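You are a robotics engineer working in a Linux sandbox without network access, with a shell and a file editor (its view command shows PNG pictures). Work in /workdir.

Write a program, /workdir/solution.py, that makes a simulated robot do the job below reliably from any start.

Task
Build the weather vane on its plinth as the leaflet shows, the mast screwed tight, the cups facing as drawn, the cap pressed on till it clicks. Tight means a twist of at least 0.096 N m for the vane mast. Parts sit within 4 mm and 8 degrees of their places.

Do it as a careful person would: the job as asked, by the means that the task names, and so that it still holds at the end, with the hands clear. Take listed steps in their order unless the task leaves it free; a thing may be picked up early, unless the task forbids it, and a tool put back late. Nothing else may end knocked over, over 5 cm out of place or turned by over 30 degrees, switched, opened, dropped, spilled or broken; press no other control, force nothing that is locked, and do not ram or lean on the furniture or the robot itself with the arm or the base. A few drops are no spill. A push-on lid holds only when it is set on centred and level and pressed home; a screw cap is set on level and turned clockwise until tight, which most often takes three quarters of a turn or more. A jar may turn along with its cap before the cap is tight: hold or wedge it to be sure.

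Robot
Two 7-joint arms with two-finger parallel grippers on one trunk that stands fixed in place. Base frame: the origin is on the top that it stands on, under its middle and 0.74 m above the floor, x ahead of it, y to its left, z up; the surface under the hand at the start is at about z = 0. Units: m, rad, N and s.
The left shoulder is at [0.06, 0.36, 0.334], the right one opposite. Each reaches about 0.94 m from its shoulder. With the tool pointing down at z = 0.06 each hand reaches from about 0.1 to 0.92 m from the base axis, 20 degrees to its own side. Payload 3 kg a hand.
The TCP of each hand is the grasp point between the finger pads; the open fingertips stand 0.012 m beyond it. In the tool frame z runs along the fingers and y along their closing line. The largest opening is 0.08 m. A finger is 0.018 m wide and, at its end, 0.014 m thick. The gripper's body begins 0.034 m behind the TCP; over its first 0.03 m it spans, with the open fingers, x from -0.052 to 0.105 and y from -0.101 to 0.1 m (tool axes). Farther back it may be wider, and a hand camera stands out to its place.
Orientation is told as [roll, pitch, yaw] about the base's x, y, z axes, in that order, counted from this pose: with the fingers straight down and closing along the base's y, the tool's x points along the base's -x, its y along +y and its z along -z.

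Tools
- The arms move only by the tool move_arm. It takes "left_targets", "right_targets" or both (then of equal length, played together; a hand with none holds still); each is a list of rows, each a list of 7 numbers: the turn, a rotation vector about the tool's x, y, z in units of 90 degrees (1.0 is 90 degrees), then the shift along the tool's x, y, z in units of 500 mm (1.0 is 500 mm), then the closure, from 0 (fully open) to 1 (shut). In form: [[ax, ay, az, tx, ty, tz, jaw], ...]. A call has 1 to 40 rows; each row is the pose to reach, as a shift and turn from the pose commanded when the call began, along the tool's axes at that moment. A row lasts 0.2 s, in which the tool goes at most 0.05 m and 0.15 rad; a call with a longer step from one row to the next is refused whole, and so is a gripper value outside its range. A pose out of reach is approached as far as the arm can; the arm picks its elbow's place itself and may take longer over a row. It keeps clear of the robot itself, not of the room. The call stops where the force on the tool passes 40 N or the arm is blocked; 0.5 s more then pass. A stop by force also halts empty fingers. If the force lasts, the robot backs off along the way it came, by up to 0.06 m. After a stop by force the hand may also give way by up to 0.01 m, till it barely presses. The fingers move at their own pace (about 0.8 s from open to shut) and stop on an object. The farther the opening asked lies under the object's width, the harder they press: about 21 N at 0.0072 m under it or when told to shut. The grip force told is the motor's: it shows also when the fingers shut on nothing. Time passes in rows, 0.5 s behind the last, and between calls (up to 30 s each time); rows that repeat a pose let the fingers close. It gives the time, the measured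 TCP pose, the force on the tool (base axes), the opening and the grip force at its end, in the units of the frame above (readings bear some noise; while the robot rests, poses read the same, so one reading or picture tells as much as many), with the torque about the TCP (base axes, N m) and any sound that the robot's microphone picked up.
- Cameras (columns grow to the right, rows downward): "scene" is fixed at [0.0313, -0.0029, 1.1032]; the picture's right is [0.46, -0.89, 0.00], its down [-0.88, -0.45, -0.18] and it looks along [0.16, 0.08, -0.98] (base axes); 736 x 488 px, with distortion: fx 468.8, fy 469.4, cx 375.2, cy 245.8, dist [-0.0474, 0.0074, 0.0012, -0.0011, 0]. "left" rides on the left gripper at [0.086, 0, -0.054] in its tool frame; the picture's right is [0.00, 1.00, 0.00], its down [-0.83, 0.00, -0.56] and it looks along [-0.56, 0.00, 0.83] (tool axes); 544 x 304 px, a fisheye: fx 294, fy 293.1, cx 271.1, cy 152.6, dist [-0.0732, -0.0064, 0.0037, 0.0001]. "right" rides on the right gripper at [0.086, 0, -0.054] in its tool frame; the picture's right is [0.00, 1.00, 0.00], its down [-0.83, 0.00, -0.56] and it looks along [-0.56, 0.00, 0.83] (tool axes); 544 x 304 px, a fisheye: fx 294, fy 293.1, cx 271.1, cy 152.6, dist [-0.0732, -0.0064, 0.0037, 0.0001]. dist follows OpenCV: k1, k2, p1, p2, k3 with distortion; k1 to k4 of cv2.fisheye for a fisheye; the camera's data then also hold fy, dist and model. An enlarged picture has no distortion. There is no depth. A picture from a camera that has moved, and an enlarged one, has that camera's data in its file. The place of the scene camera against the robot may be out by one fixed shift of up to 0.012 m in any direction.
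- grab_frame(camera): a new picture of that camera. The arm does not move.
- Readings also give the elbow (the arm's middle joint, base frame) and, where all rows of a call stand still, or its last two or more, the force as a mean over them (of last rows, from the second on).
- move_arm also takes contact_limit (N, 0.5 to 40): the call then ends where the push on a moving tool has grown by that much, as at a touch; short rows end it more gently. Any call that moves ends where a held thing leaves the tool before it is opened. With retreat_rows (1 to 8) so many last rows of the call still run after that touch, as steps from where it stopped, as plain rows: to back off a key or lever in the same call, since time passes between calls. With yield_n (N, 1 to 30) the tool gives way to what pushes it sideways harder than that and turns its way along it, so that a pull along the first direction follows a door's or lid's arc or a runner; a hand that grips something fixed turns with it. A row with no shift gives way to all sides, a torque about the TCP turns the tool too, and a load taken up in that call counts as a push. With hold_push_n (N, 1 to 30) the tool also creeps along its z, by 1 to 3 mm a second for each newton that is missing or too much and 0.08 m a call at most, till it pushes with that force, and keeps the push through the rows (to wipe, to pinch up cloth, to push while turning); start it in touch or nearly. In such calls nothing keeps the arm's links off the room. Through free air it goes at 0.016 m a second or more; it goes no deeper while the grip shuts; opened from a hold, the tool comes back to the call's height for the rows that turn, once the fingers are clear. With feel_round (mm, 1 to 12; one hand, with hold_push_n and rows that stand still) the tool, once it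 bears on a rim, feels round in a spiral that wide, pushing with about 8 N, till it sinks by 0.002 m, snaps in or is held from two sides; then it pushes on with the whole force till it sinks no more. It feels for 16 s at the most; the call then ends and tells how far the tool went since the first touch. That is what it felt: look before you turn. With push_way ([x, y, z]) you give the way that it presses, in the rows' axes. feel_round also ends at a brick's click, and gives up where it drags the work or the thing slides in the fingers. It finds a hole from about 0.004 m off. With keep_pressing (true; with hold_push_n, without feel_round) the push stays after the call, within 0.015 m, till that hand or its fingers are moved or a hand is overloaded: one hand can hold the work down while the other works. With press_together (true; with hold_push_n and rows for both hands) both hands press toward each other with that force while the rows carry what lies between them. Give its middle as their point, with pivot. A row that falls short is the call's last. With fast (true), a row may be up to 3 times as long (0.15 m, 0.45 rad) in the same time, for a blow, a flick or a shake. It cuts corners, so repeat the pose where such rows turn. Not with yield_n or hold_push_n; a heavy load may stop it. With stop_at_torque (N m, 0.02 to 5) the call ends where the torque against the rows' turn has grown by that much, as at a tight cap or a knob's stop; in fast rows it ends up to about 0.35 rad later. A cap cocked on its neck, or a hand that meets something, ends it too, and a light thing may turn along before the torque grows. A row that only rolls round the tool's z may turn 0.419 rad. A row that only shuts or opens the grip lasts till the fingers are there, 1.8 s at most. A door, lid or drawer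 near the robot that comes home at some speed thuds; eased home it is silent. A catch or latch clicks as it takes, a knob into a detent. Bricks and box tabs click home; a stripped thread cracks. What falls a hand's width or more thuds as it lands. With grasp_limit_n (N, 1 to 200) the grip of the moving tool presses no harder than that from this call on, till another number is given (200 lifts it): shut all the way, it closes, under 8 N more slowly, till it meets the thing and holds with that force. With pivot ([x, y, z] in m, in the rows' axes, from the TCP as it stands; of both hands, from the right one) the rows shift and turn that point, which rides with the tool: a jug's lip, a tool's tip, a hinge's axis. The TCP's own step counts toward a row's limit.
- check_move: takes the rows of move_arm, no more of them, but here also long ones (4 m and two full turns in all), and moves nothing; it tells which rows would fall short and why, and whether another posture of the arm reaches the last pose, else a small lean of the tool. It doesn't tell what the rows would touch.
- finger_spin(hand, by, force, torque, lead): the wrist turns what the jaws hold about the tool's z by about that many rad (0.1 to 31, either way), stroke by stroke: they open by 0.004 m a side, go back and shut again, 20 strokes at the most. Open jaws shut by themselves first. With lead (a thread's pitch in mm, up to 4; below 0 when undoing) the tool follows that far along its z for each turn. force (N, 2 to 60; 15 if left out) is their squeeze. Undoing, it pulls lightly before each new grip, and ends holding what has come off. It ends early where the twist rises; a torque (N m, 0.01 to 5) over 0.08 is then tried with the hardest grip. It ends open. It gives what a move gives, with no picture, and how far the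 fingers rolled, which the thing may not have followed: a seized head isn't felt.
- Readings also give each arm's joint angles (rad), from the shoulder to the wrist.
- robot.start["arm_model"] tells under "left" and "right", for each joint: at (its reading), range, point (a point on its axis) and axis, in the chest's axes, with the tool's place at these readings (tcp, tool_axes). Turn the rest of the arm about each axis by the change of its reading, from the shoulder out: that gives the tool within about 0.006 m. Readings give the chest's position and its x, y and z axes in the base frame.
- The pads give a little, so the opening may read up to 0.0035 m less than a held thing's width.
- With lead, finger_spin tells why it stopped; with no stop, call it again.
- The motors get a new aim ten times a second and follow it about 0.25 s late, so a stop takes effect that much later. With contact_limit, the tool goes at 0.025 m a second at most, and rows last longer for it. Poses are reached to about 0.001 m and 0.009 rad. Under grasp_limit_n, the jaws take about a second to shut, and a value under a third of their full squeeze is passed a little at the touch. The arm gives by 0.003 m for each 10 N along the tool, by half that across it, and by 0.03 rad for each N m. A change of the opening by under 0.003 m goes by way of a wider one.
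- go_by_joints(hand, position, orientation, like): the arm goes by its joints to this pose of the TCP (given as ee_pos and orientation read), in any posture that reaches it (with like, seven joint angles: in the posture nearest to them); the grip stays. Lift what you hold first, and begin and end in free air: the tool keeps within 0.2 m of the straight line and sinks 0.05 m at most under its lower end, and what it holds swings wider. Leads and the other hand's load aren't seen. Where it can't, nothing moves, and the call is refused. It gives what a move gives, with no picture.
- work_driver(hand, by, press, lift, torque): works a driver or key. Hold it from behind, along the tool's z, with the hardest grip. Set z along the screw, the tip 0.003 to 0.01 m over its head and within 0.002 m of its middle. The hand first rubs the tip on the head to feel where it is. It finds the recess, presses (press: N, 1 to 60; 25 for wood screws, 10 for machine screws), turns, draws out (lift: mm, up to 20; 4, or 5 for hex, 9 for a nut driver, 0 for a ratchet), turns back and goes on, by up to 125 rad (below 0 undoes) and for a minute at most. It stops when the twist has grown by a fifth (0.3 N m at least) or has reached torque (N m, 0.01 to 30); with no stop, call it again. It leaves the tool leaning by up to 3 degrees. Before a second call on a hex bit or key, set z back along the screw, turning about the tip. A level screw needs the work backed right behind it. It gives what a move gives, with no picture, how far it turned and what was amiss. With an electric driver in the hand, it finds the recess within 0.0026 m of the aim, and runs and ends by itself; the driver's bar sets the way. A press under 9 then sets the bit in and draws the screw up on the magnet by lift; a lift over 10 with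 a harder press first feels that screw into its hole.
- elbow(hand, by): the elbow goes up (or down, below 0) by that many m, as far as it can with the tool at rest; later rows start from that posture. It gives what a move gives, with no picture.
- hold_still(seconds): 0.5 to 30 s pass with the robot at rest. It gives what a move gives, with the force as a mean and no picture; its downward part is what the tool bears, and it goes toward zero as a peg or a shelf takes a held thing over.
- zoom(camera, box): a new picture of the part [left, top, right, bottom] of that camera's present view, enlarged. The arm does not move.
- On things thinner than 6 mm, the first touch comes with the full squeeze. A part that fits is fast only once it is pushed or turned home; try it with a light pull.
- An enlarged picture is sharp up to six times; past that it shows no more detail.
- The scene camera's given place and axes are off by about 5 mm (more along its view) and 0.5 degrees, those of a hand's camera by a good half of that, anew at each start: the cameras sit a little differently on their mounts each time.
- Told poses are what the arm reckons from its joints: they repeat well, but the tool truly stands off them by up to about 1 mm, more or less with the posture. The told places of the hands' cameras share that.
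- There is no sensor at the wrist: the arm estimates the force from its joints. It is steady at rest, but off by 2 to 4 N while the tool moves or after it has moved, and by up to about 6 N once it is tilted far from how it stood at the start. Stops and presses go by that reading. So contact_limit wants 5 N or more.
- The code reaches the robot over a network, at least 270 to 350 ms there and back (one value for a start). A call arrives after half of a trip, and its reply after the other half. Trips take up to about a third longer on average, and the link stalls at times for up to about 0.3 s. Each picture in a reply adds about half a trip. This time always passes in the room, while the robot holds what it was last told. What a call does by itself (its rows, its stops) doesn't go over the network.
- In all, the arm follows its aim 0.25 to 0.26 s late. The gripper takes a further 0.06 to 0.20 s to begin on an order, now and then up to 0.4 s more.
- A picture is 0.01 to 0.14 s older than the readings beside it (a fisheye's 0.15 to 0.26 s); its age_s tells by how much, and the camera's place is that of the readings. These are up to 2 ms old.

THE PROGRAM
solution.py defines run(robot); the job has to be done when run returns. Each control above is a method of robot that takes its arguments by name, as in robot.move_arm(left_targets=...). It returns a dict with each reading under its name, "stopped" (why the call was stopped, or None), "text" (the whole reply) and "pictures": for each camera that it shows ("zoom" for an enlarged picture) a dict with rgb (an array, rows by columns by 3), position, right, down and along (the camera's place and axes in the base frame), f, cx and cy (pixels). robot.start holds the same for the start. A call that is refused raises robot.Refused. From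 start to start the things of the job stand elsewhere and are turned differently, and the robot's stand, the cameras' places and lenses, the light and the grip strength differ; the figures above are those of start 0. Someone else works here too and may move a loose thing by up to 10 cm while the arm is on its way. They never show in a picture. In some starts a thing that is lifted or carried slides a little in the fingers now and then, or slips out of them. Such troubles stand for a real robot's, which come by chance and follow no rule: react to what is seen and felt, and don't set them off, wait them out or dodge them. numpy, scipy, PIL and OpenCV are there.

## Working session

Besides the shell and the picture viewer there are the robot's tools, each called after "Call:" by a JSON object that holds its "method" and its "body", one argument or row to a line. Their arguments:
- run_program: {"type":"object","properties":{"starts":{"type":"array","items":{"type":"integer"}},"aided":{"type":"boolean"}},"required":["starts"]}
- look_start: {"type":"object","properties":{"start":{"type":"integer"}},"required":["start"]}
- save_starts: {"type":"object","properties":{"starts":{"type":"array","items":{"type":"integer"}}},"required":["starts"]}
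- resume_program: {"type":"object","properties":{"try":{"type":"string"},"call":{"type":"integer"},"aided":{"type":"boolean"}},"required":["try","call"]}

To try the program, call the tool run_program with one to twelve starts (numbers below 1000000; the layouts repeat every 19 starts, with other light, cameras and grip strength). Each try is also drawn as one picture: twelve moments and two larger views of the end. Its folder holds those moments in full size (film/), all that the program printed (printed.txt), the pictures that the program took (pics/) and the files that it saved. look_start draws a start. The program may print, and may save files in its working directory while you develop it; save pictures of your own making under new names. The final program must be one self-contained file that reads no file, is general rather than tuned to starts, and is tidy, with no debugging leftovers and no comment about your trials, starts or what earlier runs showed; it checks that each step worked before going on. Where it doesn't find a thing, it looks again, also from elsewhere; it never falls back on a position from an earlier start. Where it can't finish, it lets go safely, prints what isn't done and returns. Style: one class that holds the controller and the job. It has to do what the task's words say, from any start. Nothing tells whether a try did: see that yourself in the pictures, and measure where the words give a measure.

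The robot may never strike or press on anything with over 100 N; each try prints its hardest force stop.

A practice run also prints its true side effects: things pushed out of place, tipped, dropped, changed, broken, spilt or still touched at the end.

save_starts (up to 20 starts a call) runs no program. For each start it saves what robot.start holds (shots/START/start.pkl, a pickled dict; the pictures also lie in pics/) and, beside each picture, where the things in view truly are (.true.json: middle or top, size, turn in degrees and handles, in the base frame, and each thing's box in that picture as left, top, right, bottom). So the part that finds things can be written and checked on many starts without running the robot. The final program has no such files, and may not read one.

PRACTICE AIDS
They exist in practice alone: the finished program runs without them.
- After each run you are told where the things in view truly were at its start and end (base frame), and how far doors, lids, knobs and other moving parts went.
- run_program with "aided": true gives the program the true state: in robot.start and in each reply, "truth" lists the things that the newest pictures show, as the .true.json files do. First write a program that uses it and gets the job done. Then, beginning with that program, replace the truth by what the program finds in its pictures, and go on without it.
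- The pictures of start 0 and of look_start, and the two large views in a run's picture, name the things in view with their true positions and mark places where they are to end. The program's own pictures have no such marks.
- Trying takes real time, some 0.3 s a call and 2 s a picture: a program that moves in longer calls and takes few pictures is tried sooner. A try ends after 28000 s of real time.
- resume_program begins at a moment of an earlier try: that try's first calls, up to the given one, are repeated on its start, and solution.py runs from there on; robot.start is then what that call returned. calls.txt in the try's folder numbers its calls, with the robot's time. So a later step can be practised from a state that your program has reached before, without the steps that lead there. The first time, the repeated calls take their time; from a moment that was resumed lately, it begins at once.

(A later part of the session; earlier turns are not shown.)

View /tmp/m0.png

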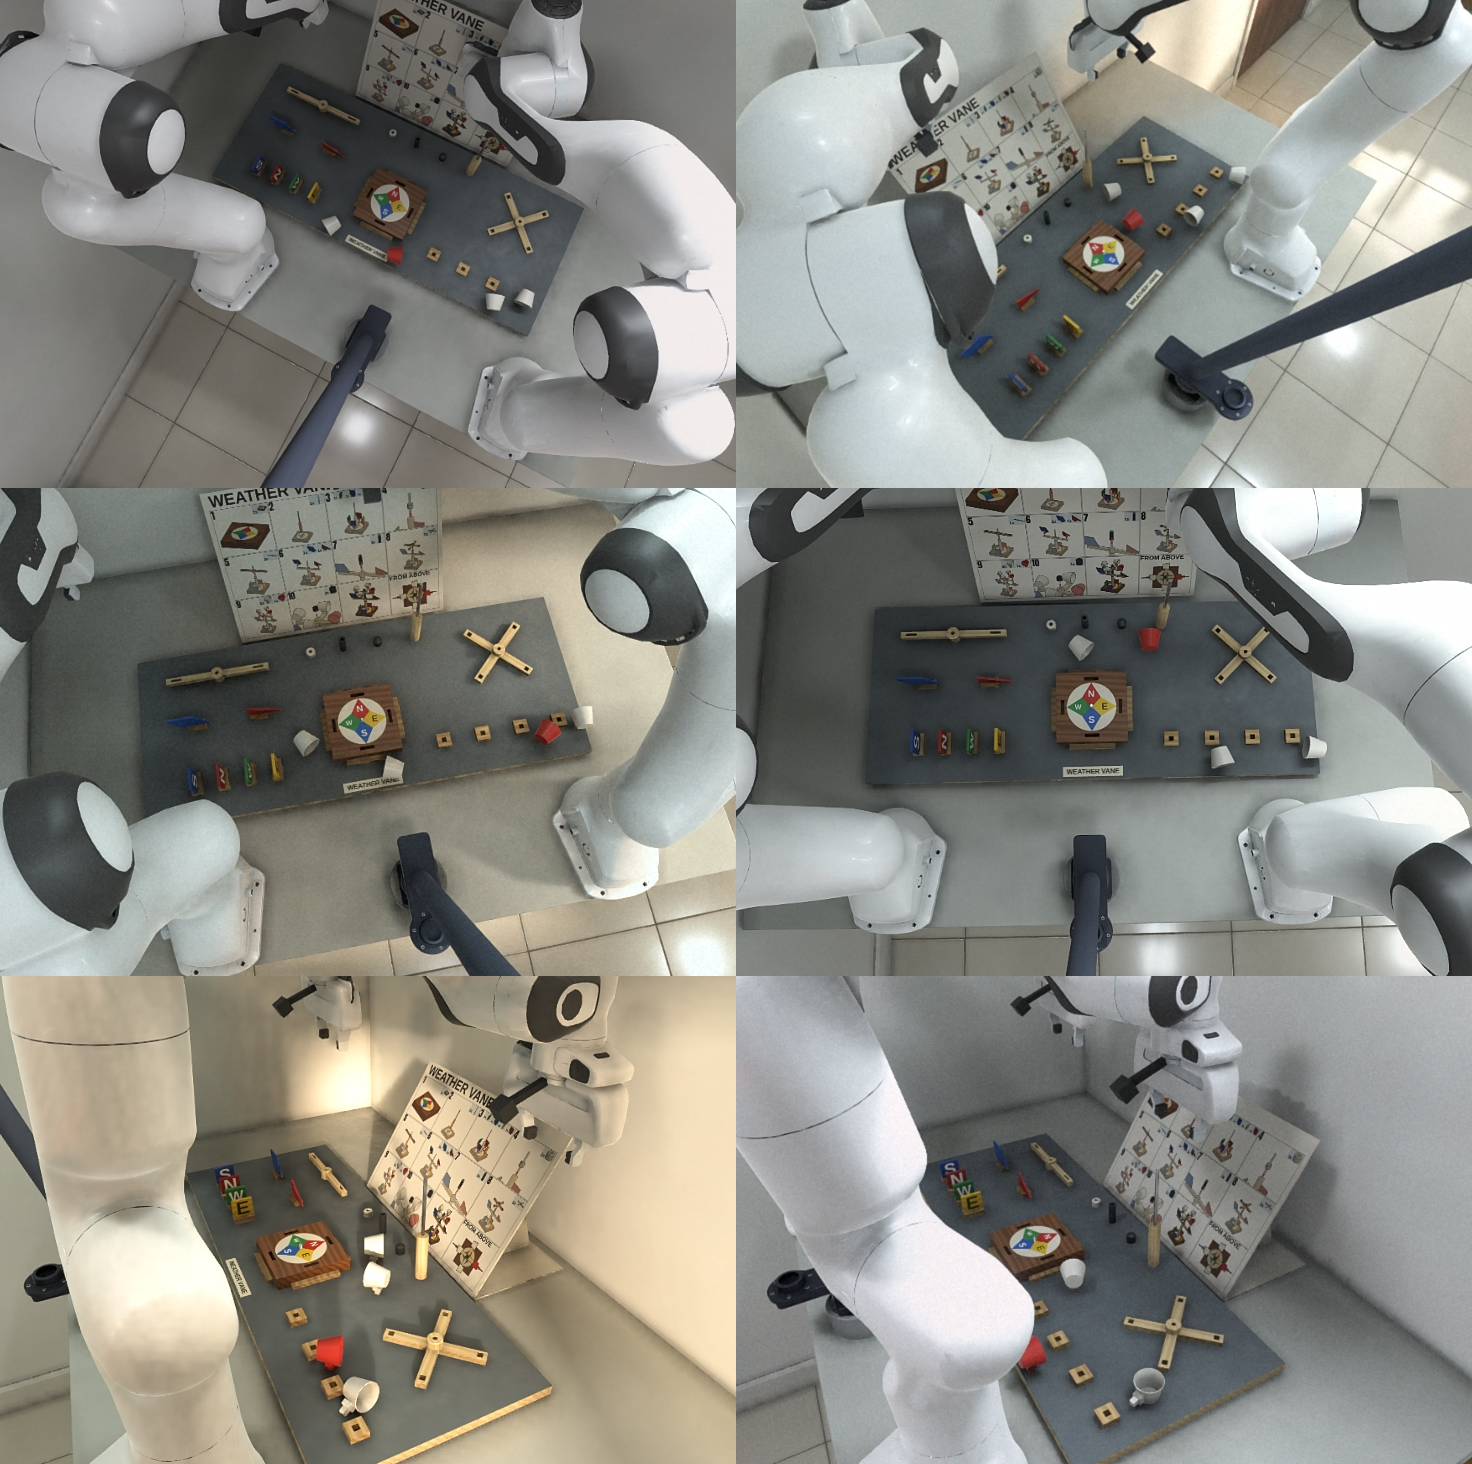

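View /tmp/m6.png

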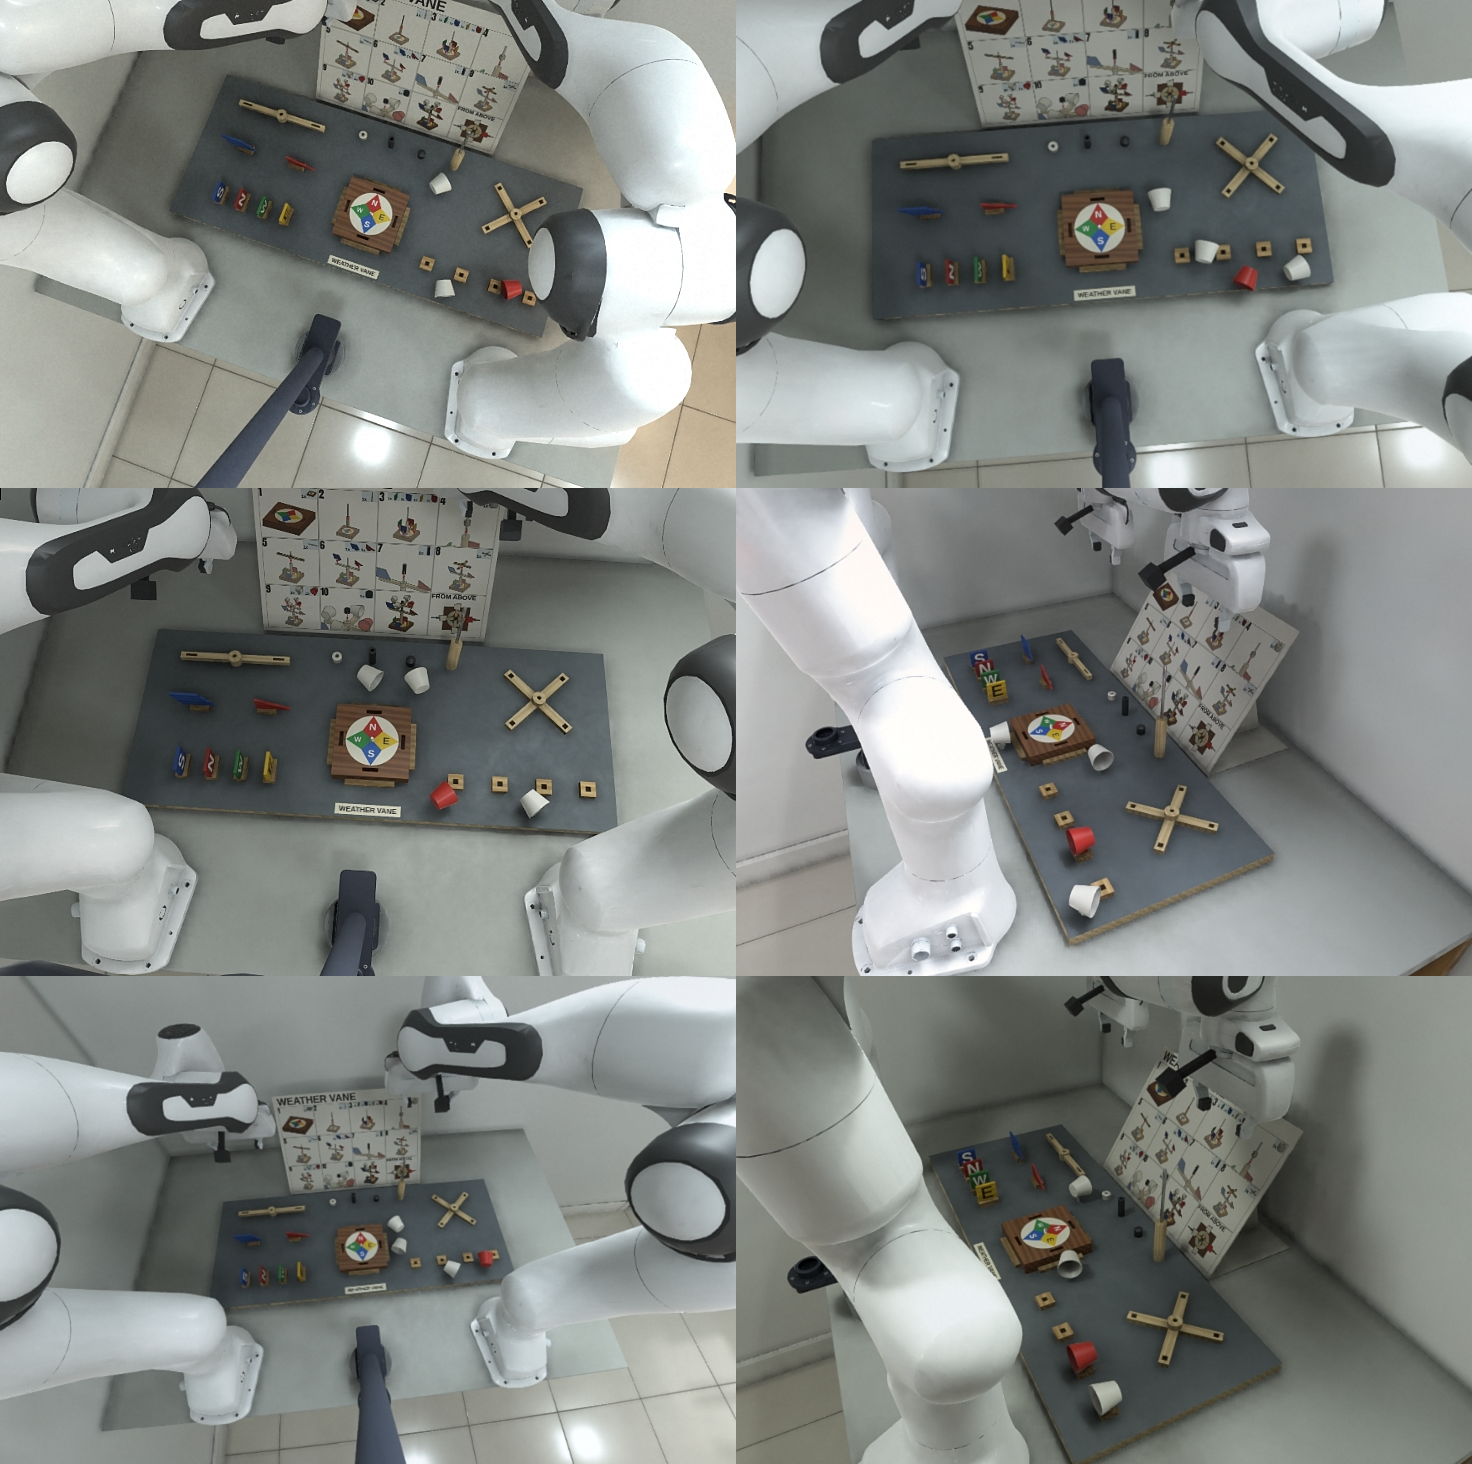

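View /tmp/m12.png

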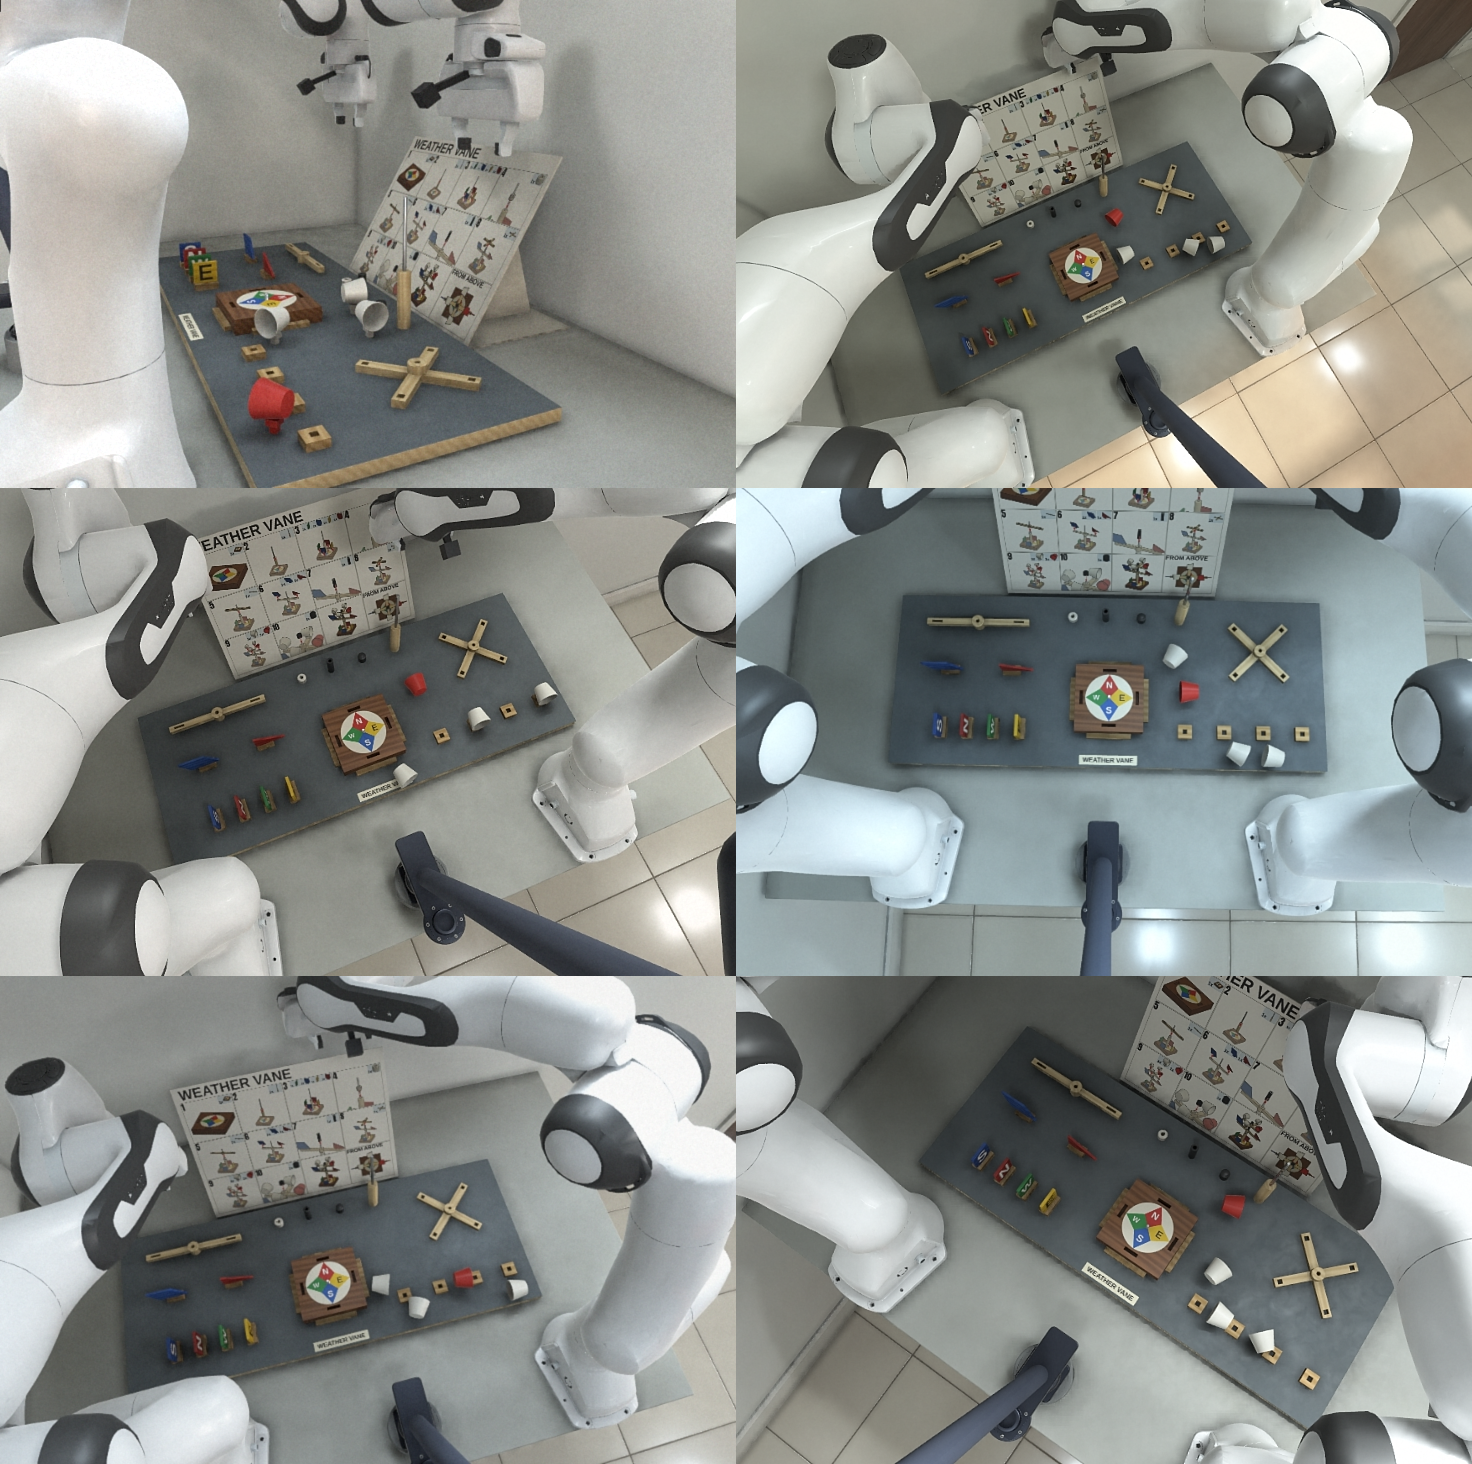

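```bash
cd /workdir; python3 -c "
import json,pickle
for s in range(19):
    T={}
    cups=[]
    for c in ['scene','left','right']:
        d=json.load(open(f'shots/{s}/pics/000_{c}.true.json'))
        for t in d['things']:
            if t['name']=='wind cup':
                k=(t['centre'],t['yaw'],t['tilt'])
                if k not in cups: cups.append(k)
            else: T[t['name']]=t
    p=pickle.load(open(f'shots/{s}/start.pkl','rb'))
    m=T['vane mast']['centre']
    print('---',s,'mast',m,T['vane mast']['yaw'], 'L',p['left_ee_pos'],'R',p['right_ee_pos'],'cam',p['scene']['position'], p['scene']['f'],p['left']['f'],p['left']['rgb'].shape, p['scene']['rgb'].shape)
    print('    ',[ (round(c[0][0],3),round(c[0][1]-m[1]-0.14,3),c[0][2],c[1],c[2]) for c in cups])
    print('    ',{n[:6]+n[-2:]:(t['centre'][0],round(t['centre'][1]-m[1]-0.14,3),t['yaw']) for n,t in T.items() if 'leaf' in n or 'tile' in n})
"
```

```text
Traceback (most recent call last):
  File "<string>", line 15, in <module>
    print('---',s,'mast',m,T['vane mast']['yaw'], 'L',p['left_ee_pos'],'R',p['right_ee_pos'],'cam',p['scene']['position'], p['scene']['f'],p['left']['f'],p['left']['rgb'].shape, p['scene']['rgb'].shape)
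                                                                                                   ~^^^^^^^^^
KeyError: 'scene'
```

```bash
cd /workdir; python3 -c "
import json,pickle
for s in range(19):
    T={}
    cups=[]
    for c in ['scene','left','right']:
        d=json.load(open(f'shots/{s}/pics/000_{c}.true.json'))
        for t in d['things']:
            if t['name']=='wind cup':
                k=(t['centre'],t['yaw'],t['tilt'])
                if k not in cups: cups.append(k)
            else: T[t['name']]=t
    p=pickle.load(open(f'shots/{s}/start.pkl','rb')); P=p['pictures']
    m=T['vane mast']['centre']
    print('---',s,'mast',m,T['vane mast']['yaw'], 'L',p['left_ee_pos'],'R',p['right_ee_pos'],'cam',P['scene']['position'], P['scene']['f'],P['left']['f'],P['left']['rgb'].shape, P['scene']['rgb'].shape, P['left'].get('model'),P['left']['position']-p['left_ee_pos'],P['left']['along'])
    print('    ',[ (round(c[0][0],3),round(c[0][1]-m[1]-0.14,3),c[0][2],c[1],c[2]) for c in cups])
    print('    ',{n[:6]+n[-2:]:(t['centre'][0],round(t['centre'][1]-m[1]-0.14,3),t['yaw']) for n,t in T.items() if 'leaf' in n })
"
```

```text
--- 0 mast [0.47, -0.04, 0.115] -90.0 L [0.5044, 0.4434, 0.2692] R [0.5322, -0.0279, 0.2664] cam [ 0.0313 -0.0029  1.1032] 468.8 294.0 (304, 544, 3) (488, 736, 3) fisheye [-0.0865 -0.0008  0.0538] [ 5.618e-01  3.000e-04 -8.272e-01]
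     [(0.198, -0.07, 0.047, 19.0, 0), (0.196, 0.089, 0.047, -122.0, 0), (0.204, -0.317, 0.047, 107.0, 0), (0.245, -0.375, 0.048, -90.0, 0)]
     {}
--- 1 mast [0.47, -0.24, 0.115] -90.0 L [0.621, 0.067, 0.3063] R [0.4911, -0.3422, 0.3096] cam [-0.0323  0.2767  0.926 ] 460.8 294.0 (304, 544, 3) (488, 736, 3) fisheye [-0.0865  0.001   0.0535] [ 0.5645 -0.0009 -0.8254]
     [(0.307, -0.107, 0.047, -7.0, 0), (0.207, -0.213, 0.047, 176.0, 0), (0.396, -0.146, 0.047, 154.0, 0), (0.195, -0.379, 0.047, -62.0, 0)]
     {}
--- 2 mast [0.47, -0.09, 0.115] -90.0 L [0.4657, 0.479, 0.3469] R [0.6334, -0.0183, 0.2957] cam [-0.0494  0.0763  1.0408] 564.1 294.0 (304, 544, 3) (488, 736, 3) fisheye [-0.086   0.0008  0.0541] [ 0.5626  0.0013 -0.8267]
     [(0.216, -0.334, 0.047, 38.0, 0), (0.201, -0.045, 0.047, 158.0, 0), (0.28, 0.105, 0.047, -54.0, 0), (0.232, -0.41, 0.047, 88.0, 0)]
     {}
--- 3 mast [0.47, -0.14, 0.115] -90.0 L [0.5939, 0.2988, 0.3251] R [0.4759, -0.2157, 0.3475] cam [ 0.0699 -0.0287  1.0918] 578.5 294.0 (304, 544, 3) (488, 736, 3) fisheye [-0.0874 -0.0003  0.0537] [ 0.5634  0.0018 -0.8261]
     [(0.426, -0.115, 0.047, 89.0, 0), (0.417, 0.014, 0.047, -42.0, 0), (0.206, -0.235, 0.047, -79.0, 0), (0.217, -0.406, 0.047, 170.0, 0)]
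     {}
--- 4 mast [0.47, -0.14, 0.115] -90.0 L [0.4727, 0.2282, 0.3313] R [0.6125, -0.2405, 0.2807] cam [ 0.0812 -0.7822  0.6275] 560.3 294.0 (304, 544, 3) (488, 736, 3) fisheye [-0.0866 -0.0008  0.0538] [ 5.622e-01  5.000e-04 -8.270e-01]
     [(0.256, -0.263, 0.047, 61.0, 0), (0.416, -0.069, 0.047, 64.0, 0), (0.385, -0.148, 0.047, -138.0, 0), (0.263, -0.335, 0.033, -7.0, 69)]
     {}
--- 5 mast [0.47, -0.14, 0.115] -90.0 L [0.5139, 0.2635, 0.3093] R [0.4879, -0.1601, 0.3014] cam [ 0.0197 -0.7728  0.676 ] 571.1 294.0 (304, 544, 3) (488, 736, 3) fisheye [-0.0852  0.0002  0.0539] [ 5.617e-01  3.000e-04 -8.273e-01]
     [(0.189, -0.252, 0.047, 93.0, 0), (0.21, -0.15, 0.047, -113.0, 0), (0.318, -0.133, 0.047, 156.0, 0), (0.304, -0.374, 0.035, -73.0, 90)]
     {}
--- 6 mast [0.47, -0.14, 0.115] -90.0 L [0.5655, 0.2116, 0.2726] R [0.6645, -0.175, 0.3214] cam [ 0.079  -0.0953  1.0888] 508.1 294.0 (304, 544, 3) (488, 736, 3) fisheye [-0.0868 -0.0007  0.0537] [ 5.609e-01 -6.000e-04 -8.278e-01]
     [(0.248, -0.328, 0.047, -149.0, 0), (0.408, -0.122, 0.047, 49.0, 0), (0.204, -0.197, 0.047, -68.0, 0)]
     {'weatheet': (0.625, -0.005, -90.0)}
--- 7 mast [0.47, -0.14, 0.115] -90.0 L [0.6196, 0.2389, 0.2685] R [0.4837, -0.216, 0.355] cam [ 8.8400e-02 -1.0000e-03  1.0724e+00] 579.5 294.0 (304, 544, 3) (488, 736, 3) fisheye [-0.0869 -0.0007  0.0534] [ 5.621e-01  3.000e-04 -8.271e-01]
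     [(0.193, -0.256, 0.047, -121.0, 0), (0.344, -0.118, 0.047, 93.0, 0), (0.243, -0.188, 0.047, 71.0, 0), (0.2, -0.345, 0.047, 21.0, 0)]
     {}
--- 8 mast [0.47, -0.14, 0.115] -90.0 L [0.458, 0.291, 0.3027] R [0.5635, -0.1743, 0.3257] cam [-0.0712 -0.0355  1.0417] 621.7 294.0 (304, 544, 3) (488, 736, 3) fisheye [-8.70e-02 -1.00e-04  5.37e-02] [ 0.5617  0.0023 -0.8273]
     [(0.209, -0.126, 0.047, 38.0, 0), (0.421, 0.008, 0.047, -35.0, 0), (0.416, -0.08, 0.047, 114.0, 0), (0.209, -0.274, 0.047, -50.0, 0)]
     {}
--- 9 mast [0.47, -0.19, 0.115] -90.0 L [0.5352, 0.186, 0.2806] R [0.5027, -0.2384, 0.3261] cam [ 0.066  -0.8565  0.6671] 538.9 294.0 (304, 544, 3) (488, 736, 3) fisheye [-0.0872 -0.0003  0.0537] [ 0.563   0.001  -0.8264]
     [(0.245, -0.3, 0.048, -90.0, 0), (0.349, -0.133, 0.047, 3.0, 0), (0.207, 0.006, 0.047, 83.0, 0), (0.208, -0.398, 0.047, 45.0, 0)]
     {}
--- 10 mast [0.47, -0.14, 0.115] -90.0 L [0.491, 0.2696, 0.2821] R [0.5065, -0.1869, 0.3608] cam [-0.0867 -0.0081  0.8824] 321.8 294.0 (304, 544, 3) (488, 736, 3) fisheye [-0.087   0.0008  0.0534] [ 5.618e-01  5.000e-04 -8.273e-01]
     [(0.223, -0.338, 0.047, 79.0, 0), (0.29, -0.111, 0.047, -117.0, 0), (0.356, -0.111, 0.047, 121.0, 0), (0.21, -0.239, 0.047, -36.0, 0)]
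     {}
--- 11 mast [0.47, -0.14, 0.115] -90.0 L [0.5761, 0.2343, 0.3004] R [0.5115, -0.2138, 0.3311] cam [ 0.0556 -0.7567  0.6826] 542.1 294.0 (304, 544, 3) (488, 736, 3) fisheye [-0.0871  0.0004  0.0535] [ 5.618e-01 -4.000e-04 -8.273e-01]
     [(0.245, -0.3, 0.048, -90.0, 0), (0.416, 0.085, 0.047, 103.0, 0), (0.307, -0.112, 0.047, -21.0, 0), (0.245, -0.375, 0.048, -90.0, 0)]
     {}
--- 12 mast [0.47, -0.14, 0.115] -90.0 L [0.5825, 0.3169, 0.2947] R [0.5752, -0.1684, 0.2825] cam [ 0.0556 -0.8828  0.3601] 621.7 294.0 (304, 544, 3) (488, 736, 3) fisheye [-8.35e-02 -1.00e-04  5.11e-02] [ 0.5627 -0.0016 -0.8267]
     [(0.216, -0.339, 0.047, -137.0, 0), (0.426, -0.059, 0.047, 81.0, 0), (0.282, -0.121, 0.047, -59.0, 0), (0.409, -0.153, 0.047, 4.0, 0)]
     {}
--- 13 mast [0.47, -0.14, 0.115] -90.0 L [0.4916, 0.1712, 0.3569] R [0.6662, -0.2045, 0.28] cam [0.0167 0.0763 1.0316] 414.9 294.0 (304, 544, 3) (488, 736, 3) fisheye [-0.0861 -0.0011  0.0539] [ 0.5609  0.0012 -0.8279]
     [(0.383, -0.13, 0.047, -159.0, 0), (0.283, -0.11, 0.047, -179.0, 0), (0.23, -0.262, 0.047, -45.0, 0), (0.207, -0.324, 0.047, 169.0, 0)]
     {}
--- 14 mast [0.47, -0.14, 0.115] -90.0 L [0.4745, 0.2593, 0.3505] R [0.5327, -0.2151, 0.2682] cam [-0.0744  0.1197  1.0429] 541.2 294.0 (304, 544, 3) (488, 736, 3) fisheye [-0.0861  0.0012  0.0537] [ 0.5622 -0.002  -0.827 ]
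     [(0.355, -0.141, 0.047, 92.0, 0), (0.191, -0.044, 0.047, -72.0, 0), (0.245, -0.225, 0.048, -90.0, 0), (0.245, -0.375, 0.048, -90.0, 0)]
     {}
--- 15 mast [0.47, -0.14, 0.115] -90.0 L [0.6041, 0.2145, 0.3479] R [0.6106, -0.3052, 0.3054] cam [ 0.0772 -0.0138  1.0871] 557.1 294.0 (304, 544, 3) (488, 736, 3) fisheye [-0.0869 -0.0005  0.054 ] [ 0.5631  0.0015 -0.8264]
     [(0.317, -0.155, 0.047, -179.0, 0), (0.383, -0.126, 0.047, 55.0, 0), (0.204, -0.244, 0.047, -25.0, 0), (0.196, -0.311, 0.047, 167.0, 0)]
     {}
--- 16 mast [0.47, -0.04, 0.115] -90.0 L [0.443, 0.3647, 0.3137] R [0.6451, -0.0344, 0.348] cam [-0.0471  0.0817  1.0723] 529.4 294.0 (304, 544, 3) (488, 736, 3) fisheye [-0.0866 -0.0011  0.0538] [ 5.630e-01  6.000e-04 -8.264e-01]
     [(0.242, -0.268, 0.047, -6.0, 0), (0.206, -0.164, 0.047, 64.0, 0), (0.194, -0.368, 0.047, 176.0, 0), (0.272, -0.106, 0.047, -18.0, 0)]
     {}
--- 17 mast [0.47, -0.14, 0.115] -90.0 L [0.5539, 0.265, 0.3434] R [0.5473, -0.1417, 0.342] cam [ 0.0709 -0.0898  1.0889] 613.1 294.0 (304, 544, 3) (488, 736, 3) fisheye [-0.0873  0.      0.054 ] [ 0.5632  0.0015 -0.8264]
     [(0.42, -0.106, 0.047, 20.0, 0), (0.244, -0.193, 0.047, -179.0, 0), (0.303, -0.147, 0.047, 75.0, 0), (0.249, -0.273, 0.047, 136.0, 0)]
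     {}
--- 18 mast [0.47, -0.14, 0.115] -90.0 L [0.5835, 0.2672, 0.3066] R [0.5263, -0.2219, 0.3574] cam [-0.0882 -0.011   0.8814] 403.2 294.0 (304, 544, 3) (488, 736, 3) fisheye [-0.0866  0.0008  0.054 ] [ 5.622e-01 -6.000e-04 -8.270e-01]
     [(0.241, -0.264, 0.047, -173.0, 0), (0.209, -0.119, 0.047, -38.0, 0), (0.404, -0.139, 0.047, -139.0, 0), (0.258, -0.321, 0.047, -71.0, 0)]
     {}
```

```bash
mkdir -p /workdir/dev; cd /workdir; cat > solution.py <<'EOF'
import numpy as np, pickle
from PIL import Image
from scipy.spatial.transform import Rotation as Rot
R0=np.diag([-1.,1.,-1.])
def run(robot):
    s=robot.start
    def save(r,name):
        for c,p in r['pictures'].items():
            Image.fromarray(p['rgb']).save(f'{name}_{c}.png')
            print(name,c,{k:(v if k!='rgb' else v.shape) for k,v in p.items()})
    print([a for a in dir(robot) if not a.startswith('_')])
    # look at the leaflet square-on with right hand
    r=robot.go_by_joints(hand='left',position=[0.45,0.45,0.35],orientation=[0,0,0])
    print(r['text']); print(r.keys())
    r=robot.go_by_joints(hand='right',position=[0.42,0.0,0.33],orientation=[0,-0.45,0])
    print(r['text'])
    r=robot.grab_frame(camera='right'); save(r,'leaf'); print(r['text'])
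    for i,box in enumerate([(100,20,272,150),(272,20,444,150),(100,130,272,260),(272,130,444,260)]):
        r=robot.zoom(camera='right',box=list(box)); save(r,f'z{i}')
    print(r['text'])
    r=robot.move_arm(right_targets=[[0,0,0,0.02,0,0,0]])
    print(r['text']); print(r.keys()); save(r,'mv')
EOF
```

```text
(no output)
```

Call:
{"method": "run_program", "body": {
  "starts": [3],
  "aided": true
}}

```text
start 3: the program ran to its end; ended at 9 s after 8 calls; force stops 0; side effects: none; picture: runs/002_start3/film.png
truly, at the start (base frame, m): north tile middle [0.245, 0.265, 0.044], turned 0.0 degrees; east tile middle [0.245, 0.165, 0.044], turned 0.0 degrees; south tile middle [0.245, 0.315, 0.044], turned 0.0 degrees; west tile middle [0.245, 0.215, 0.044], turned 0.0 degrees; bearing bead middle [0.47, 0.07, 0.026], turned -90.0 degrees; arrow shaft middle [0.455, 0.255, 0.029], turned -90.0 degrees; arrow head middle [0.36, 0.173, 0.041], turned -90.0 degrees; tail fin middle [0.36, 0.315, 0.044], turned -90.0 degrees; spacer tube middle [0.47, 0.005, 0.04], turned -90.0 degrees; rotor cross middle [0.405, -0.295, 0.03], turned -45.0 degrees; wind cup middle [0.426, -0.115, 0.047], turned 89.0 degrees; wind cup middle [0.417, 0.014, 0.047], turned -42.0 degrees; wind cup middle [0.206, -0.235, 0.047], turned -79.0 degrees; wind cup middle [0.217, -0.406, 0.047], turned 170.0 degrees; vane mast middle [0.47, -0.14, 0.115], turned -90.0 degrees; spindle cap middle [0.47, -0.065, 0.028], turned -90.0 degrees
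truly, at the end (base frame, m): north tile middle [0.245, 0.265, 0.044], turned 0.0 degrees; east tile middle [0.245, 0.165, 0.044], turned 0.0 degrees; south tile middle [0.245, 0.315, 0.044], turned 0.0 degrees; west tile middle [0.245, 0.215, 0.044], turned 0.0 degrees; bearing bead middle [0.47, 0.07, 0.026], turned -90.0 degrees; arrow shaft middle [0.455, 0.255, 0.029], turned -90.0 degrees; arrow head middle [0.36, 0.173, 0.041], turned -90.0 degrees; tail fin middle [0.36, 0.315, 0.044], turned -90.0 degrees; spacer tube middle [0.47, 0.005, 0.04], turned -90.0 degrees; rotor cross middle [0.405, -0.295, 0.03], turned -45.0 degrees; wind cup middle [0.426, -0.115, 0.047], turned 89.0 degrees; wind cup middle [0.417, 0.014, 0.047], turned -42.0 degrees; vane mast middle [0.47, -0.14, 0.115], turned -90.0 degrees; spindle cap middle [0.47, -0.065, 0.028], turned -90.0 degrees; compass plinth middle [0.305, -0.005, 0.037], turned -90.0 degrees; weather vane leaflet middle [0.627, 0.002, 0.133], turned -89.0 degrees
 array([-0.0732, -0.0064,  0.0037,  0.0001]), 'model': 'fisheye', 'age_s': 0.185, 'rgb': (304, 544, 3)}
taken
z0 zoom {'position': array([ 3.184e-01, -2.000e-04,  3.418e-01]), 'right': array([-0.0013,  1.    , -0.0027]), 'down': array([0.4992, 0.0029, 0.8665]), 'along': array([ 8.665e-01, -3.000e-04, -4.992e-01]), 'f': 705.0, 'cx': 541.4, 'cy': 485.6, 'age_s': 0.184, 'rgb': (544, 544, 3)}
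z1 zoom {'position': array([ 3.184e-01, -2.000e-04,  3.418e-01]), 'right': array([-0.0013,  1.    , -0.0028]), 'down': array([0.4991, 0.003 , 0.8666]), 'along': array([ 8.666e-01, -3.000e-04, -4.991e-01]), 'f': 699.8, 'cx': -2.2, 'cy': 485.0, 'age_s': 0.181, 'rgb': (544, 544, 3)}
z2 zoom {'position': array([ 3.184e-01, -2.000e-04,  3.418e-01]), 'right': array([-0.0013,  1.    , -0.0028]), 'down': array([0.4991, 0.003 , 0.8666]), 'along': array([ 8.666e-01, -3.000e-04, -4.991e-01]), 'f': 736.5, 'cx': 541.3, 'cy': 134.6, 'age_s': 0.169, 'rgb': (544, 544, 3)}
z3 zoom {'position': array([ 3.184e-01, -2.000e-04,  3.418e-01]), 'right': array([-0.0013,  1.    , -0.0028]), 'down': array([0.4991, 0.003 , 0.8666]), 'along': array([ 8.666e-01, -3.000e-04, -4.991e-01]), 'f': 731.8, 'cx': -2.3, 'cy': 135.0, 'age_s': 0.19, 'rgb': (544, 544, 3)}
2.49 times; it has an f, cx and cy of its own
clock: 8.8
left_ee_pos: [0.451, 0.4494, 0.3497]
left_orientation: [0.0, 0.0, 0.0]
left_wrist_force: [1.3, -0.8, 1.6]
left_moment: [0.02, 0.15, -0.15]
left_opening: 0.0801
left_gripper_force: 0.1
left_joint angles: [-0.283, -0.464, 0.054, 2.496, 0.026, 1.11, -0.246]
left_elbow: [-0.004, 0.3371, 0.653]
right_ee_pos: [0.4113, -0.0004, 0.326]
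right_orientation: [-0.004, -0.452, 0.003]
right_wrist_force: [0.6, -0.2, -0.1]
right_moment: [0.07, 0.12, -0.01]
right_opening: 0.0801
right_gripper_force: 0.1
right_joint angles: [0.054, -0.353, 0.794, 2.468, -0.152, 0.628, 0.963]
right_elbow: [0.002, -0.304, 0.6511]
right joints allow a turn about the tool's z of: [1.745, -4.887]
chest position: [-0.0001, 0.0001, 0.334]
chest axes: [[1.0, 0.0, 0.0], [0.0, 1.0, 0.0], [0.0, 0.0, 1.0]]
dict_keys(['stopped', 'text', 'clock', 'left_ee_pos', 'left_orientation', 'left_wrist_force', 'left_moment', 'left_opening', 'left_gripper_force', 'left_joint angles', 'left_elbow', 'right_ee_pos', 'right_orientation', 'right_wrist_force', 'right_moment', 'right_opening', 'right_gripper_force', 'right_joint angles', 'right_elbow', "right joints allow a turn about the tool's z of", 'chest position', 'chest axes', 'truth', 'pictures'])
```

```bash
cd /workdir; ls -R runs/002_start3 | head -60; head -c 3000 runs/002_start3/printed.txt; cat runs/002_start3/calls.txt
```

```text
runs/002_start3:
calls.txt
film
film.png
leaf_right.png
pics
printed.txt
solution.py
z0_zoom.png
z1_zoom.png
z2_zoom.png
z3_zoom.png

runs/002_start3/film:
00_0s.png
01_0s.png
02_0s.png
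03_5s.png
04_5s.png
05_5s.png
06_5s.png
07_5s.png
08_5s.png
09_9s.png
10_9s.png
11_9s.png

runs/002_start3/pics:
000_left.json
000_left.png
000_right.json
000_right.png
000_scene.json
000_scene.png
003_right.json
003_right.png
004_zoom.json
004_zoom.png
006_zoom.json
006_zoom.png
007_zoom.json
007_zoom.png
008_zoom.json
008_zoom.png
['Refused', 'start']
clock: 2.4
left_ee_pos: [0.451, 0.4493, 0.3497]
left_orientation: [0.0, 0.0, 0.0]
left_wrist_force: [0.0, -1.3, 0.3]
left_moment: [0.1, 0.05, -0.09]
left_opening: 0.0801
left_gripper_force: 0.1
left_joint angles: [-0.283, -0.464, 0.054, 2.496, 0.026, 1.11, -0.246]
left_elbow: [-0.004, 0.3371, 0.653]
right_ee_pos: [0.4759, -0.2157, 0.3475]
right_orientation: [0.0, 0.0, 0.002]
right_wrist_force: [0.9, -0.1, 0.4]
right_moment: [0.02, 0.04, 0.0]
right_opening: 0.0801
right_gripper_force: 0.0
right_joint angles: [0.14, -0.342, 0.18, 2.389, 0.068, 1.089, 0.278]
right_elbow: [0.0289, -0.3489, 0.659]
chest position: [-0.0001, 0.0001, 0.334]
chest axes: [[1.0, 0.0001, 0.0], [-0.0001, 1.0, 0.0], [0.0, 0.0, 1.0]]
dict_keys(['stopped', 'text', 'clock', 'left_ee_pos', 'left_orientation', 'left_wrist_force', 'left_moment', 'left_opening', 'left_gripper_force', 'left_joint angles', 'left_elbow', 'right_ee_pos', 'right_orientation', 'right_wrist_force', 'right_moment', 'right_opening', 'right_gripper_force', 'right_joint angles', 'right_elbow', 'chest position', 'chest axes', 'truth', 'pictures'])
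clock: 4.4
left_ee_pos: [0.4508, 0.4496, 0.3497]
left_orientation: [0.0, 0.0, 0.0]
left_wrist_force: [0.9, -0.1, 1.1]
left_moment: [0.0, 0.15, -0.19]
left_opening: 0.0801
left_gripper_force: 0.0
left_joint angles: [-0.283, -0.464, 0.054, 2.496, 0.026, 1.11, -0.246]
left_elbow: [-0.004, 0.3371, 0.653]
right_ee_pos: [0.4199, -0.0004, 0.3305]
right_orientation: [-0.007, -0.452, 0.002]
right_wrist_force: [1.2, -0.6, -0.5]
right_moment: [0.01, 0.17, 0.02]
right_opening: 0.0801
right_gripper_force: 0.1
right_joint angles: [0.038, -0.335, 0.794, 2.445, -0.166, 0.639, 0.958]
right_elbow: [0.008, -0.3028, 0.6511]
chest position: [-0.0001, 0.0001, 0.334]
chest axes: [[1.0, 0.0, 0.0], [0.0, 1.0, 0.0], [0.0, 0.0, 1.0]]
leaf right {'position': array([ 3.184e-01, -1.000e-04,  3.418e-01]), 'right': array([-0.0012,  1.    , -0.0029]), 'down': array([0.4989, 0.003 , 0.8667]), 'along': array([ 8.667e-01, -4.000e-04, -4.989e-01]), 'f': 294.0, 'cx': 271.1, 'cy': 152.6, 'fy': 293.1, 'dist': array([-0.0732, -0.0064,  0.0037,  0.0001]), 'model': 'fisheye', 'age_s': 0.185, 'rgb': (304, 544, 3)}
taken
z0 zoom {'position': array([ 3.184e-01, -2.000e-04,  3.418e-01]), 'right': array([-0.0013,  1.    , -0.0027]), 'down': array([0.4992, 0.0029, 0.8665]), 'along': array([ 8.665e-01, -3.000e-04, -4.992e-01]), 'f': 705.0, 'cx': 541.4, 'cy': 485.6, 'age_s': 0.184, 'rgb': (544, 544, 3)}
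z1 zoom {'position': array([ 3.184e-01, -2.000e-04,  3.418e-01]), 'right': array([-0.0013,  1.    , -0.0028]), 'down': array([0.4991, 0.003 , 0.8666]), 'along': array([ 8.666e-01, -3.000e-04, -4.991e-01]), 'f': 699.8, 'cx': -2.2, 'cy': 485.0, 'age_s': 0.181, 'rgb': (544, 544, 3)}
z2 zoom {'position': array([ 3.184e-01, -2.000e-04,  3.418e-01]), 'right': array([-0.0013,  1.    , -0.0028]), 'down': array([0.4991, 0.003 , 0.8666]), 'along': array([ 8.666e-01, -3.000e-04, -4.991e-01]), 'f': 736.5, 'cx':1 2.4 s go_by_joints
2 4.4 s go_by_joints
3 4.7 s grab_frame
4 5.3 s zoom
5 6.0 s zoom
6 6.7 s zoom
7 7.4 s zoom
8 8.8 s move_arm
```

View /workdir/runs/002_start3/film.png

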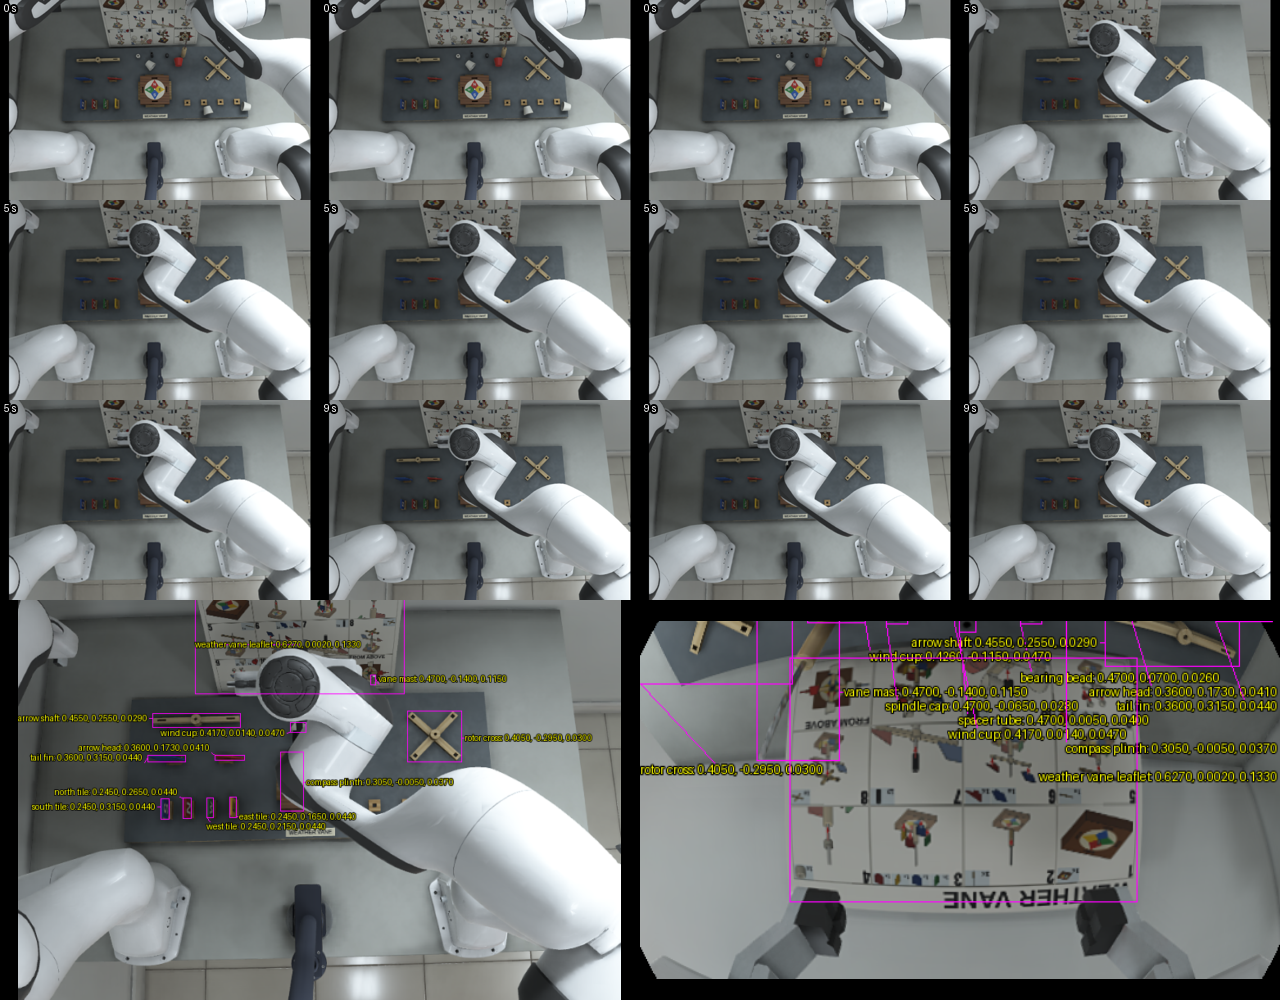

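```bash
cd /workdir; python3 -c "
from PIL import Image
W=Image.new('RGB',(1088,1088))
for i in range(4): W.paste(Image.open(f'runs/002_start3/z{i}_zoom.png'),((i%2)*544,(i//2)*544))
W.rotate(180).resize((1500,1500),Image.LANCZOS).save('/tmp/a.png')"
```

```text
(no output)
```

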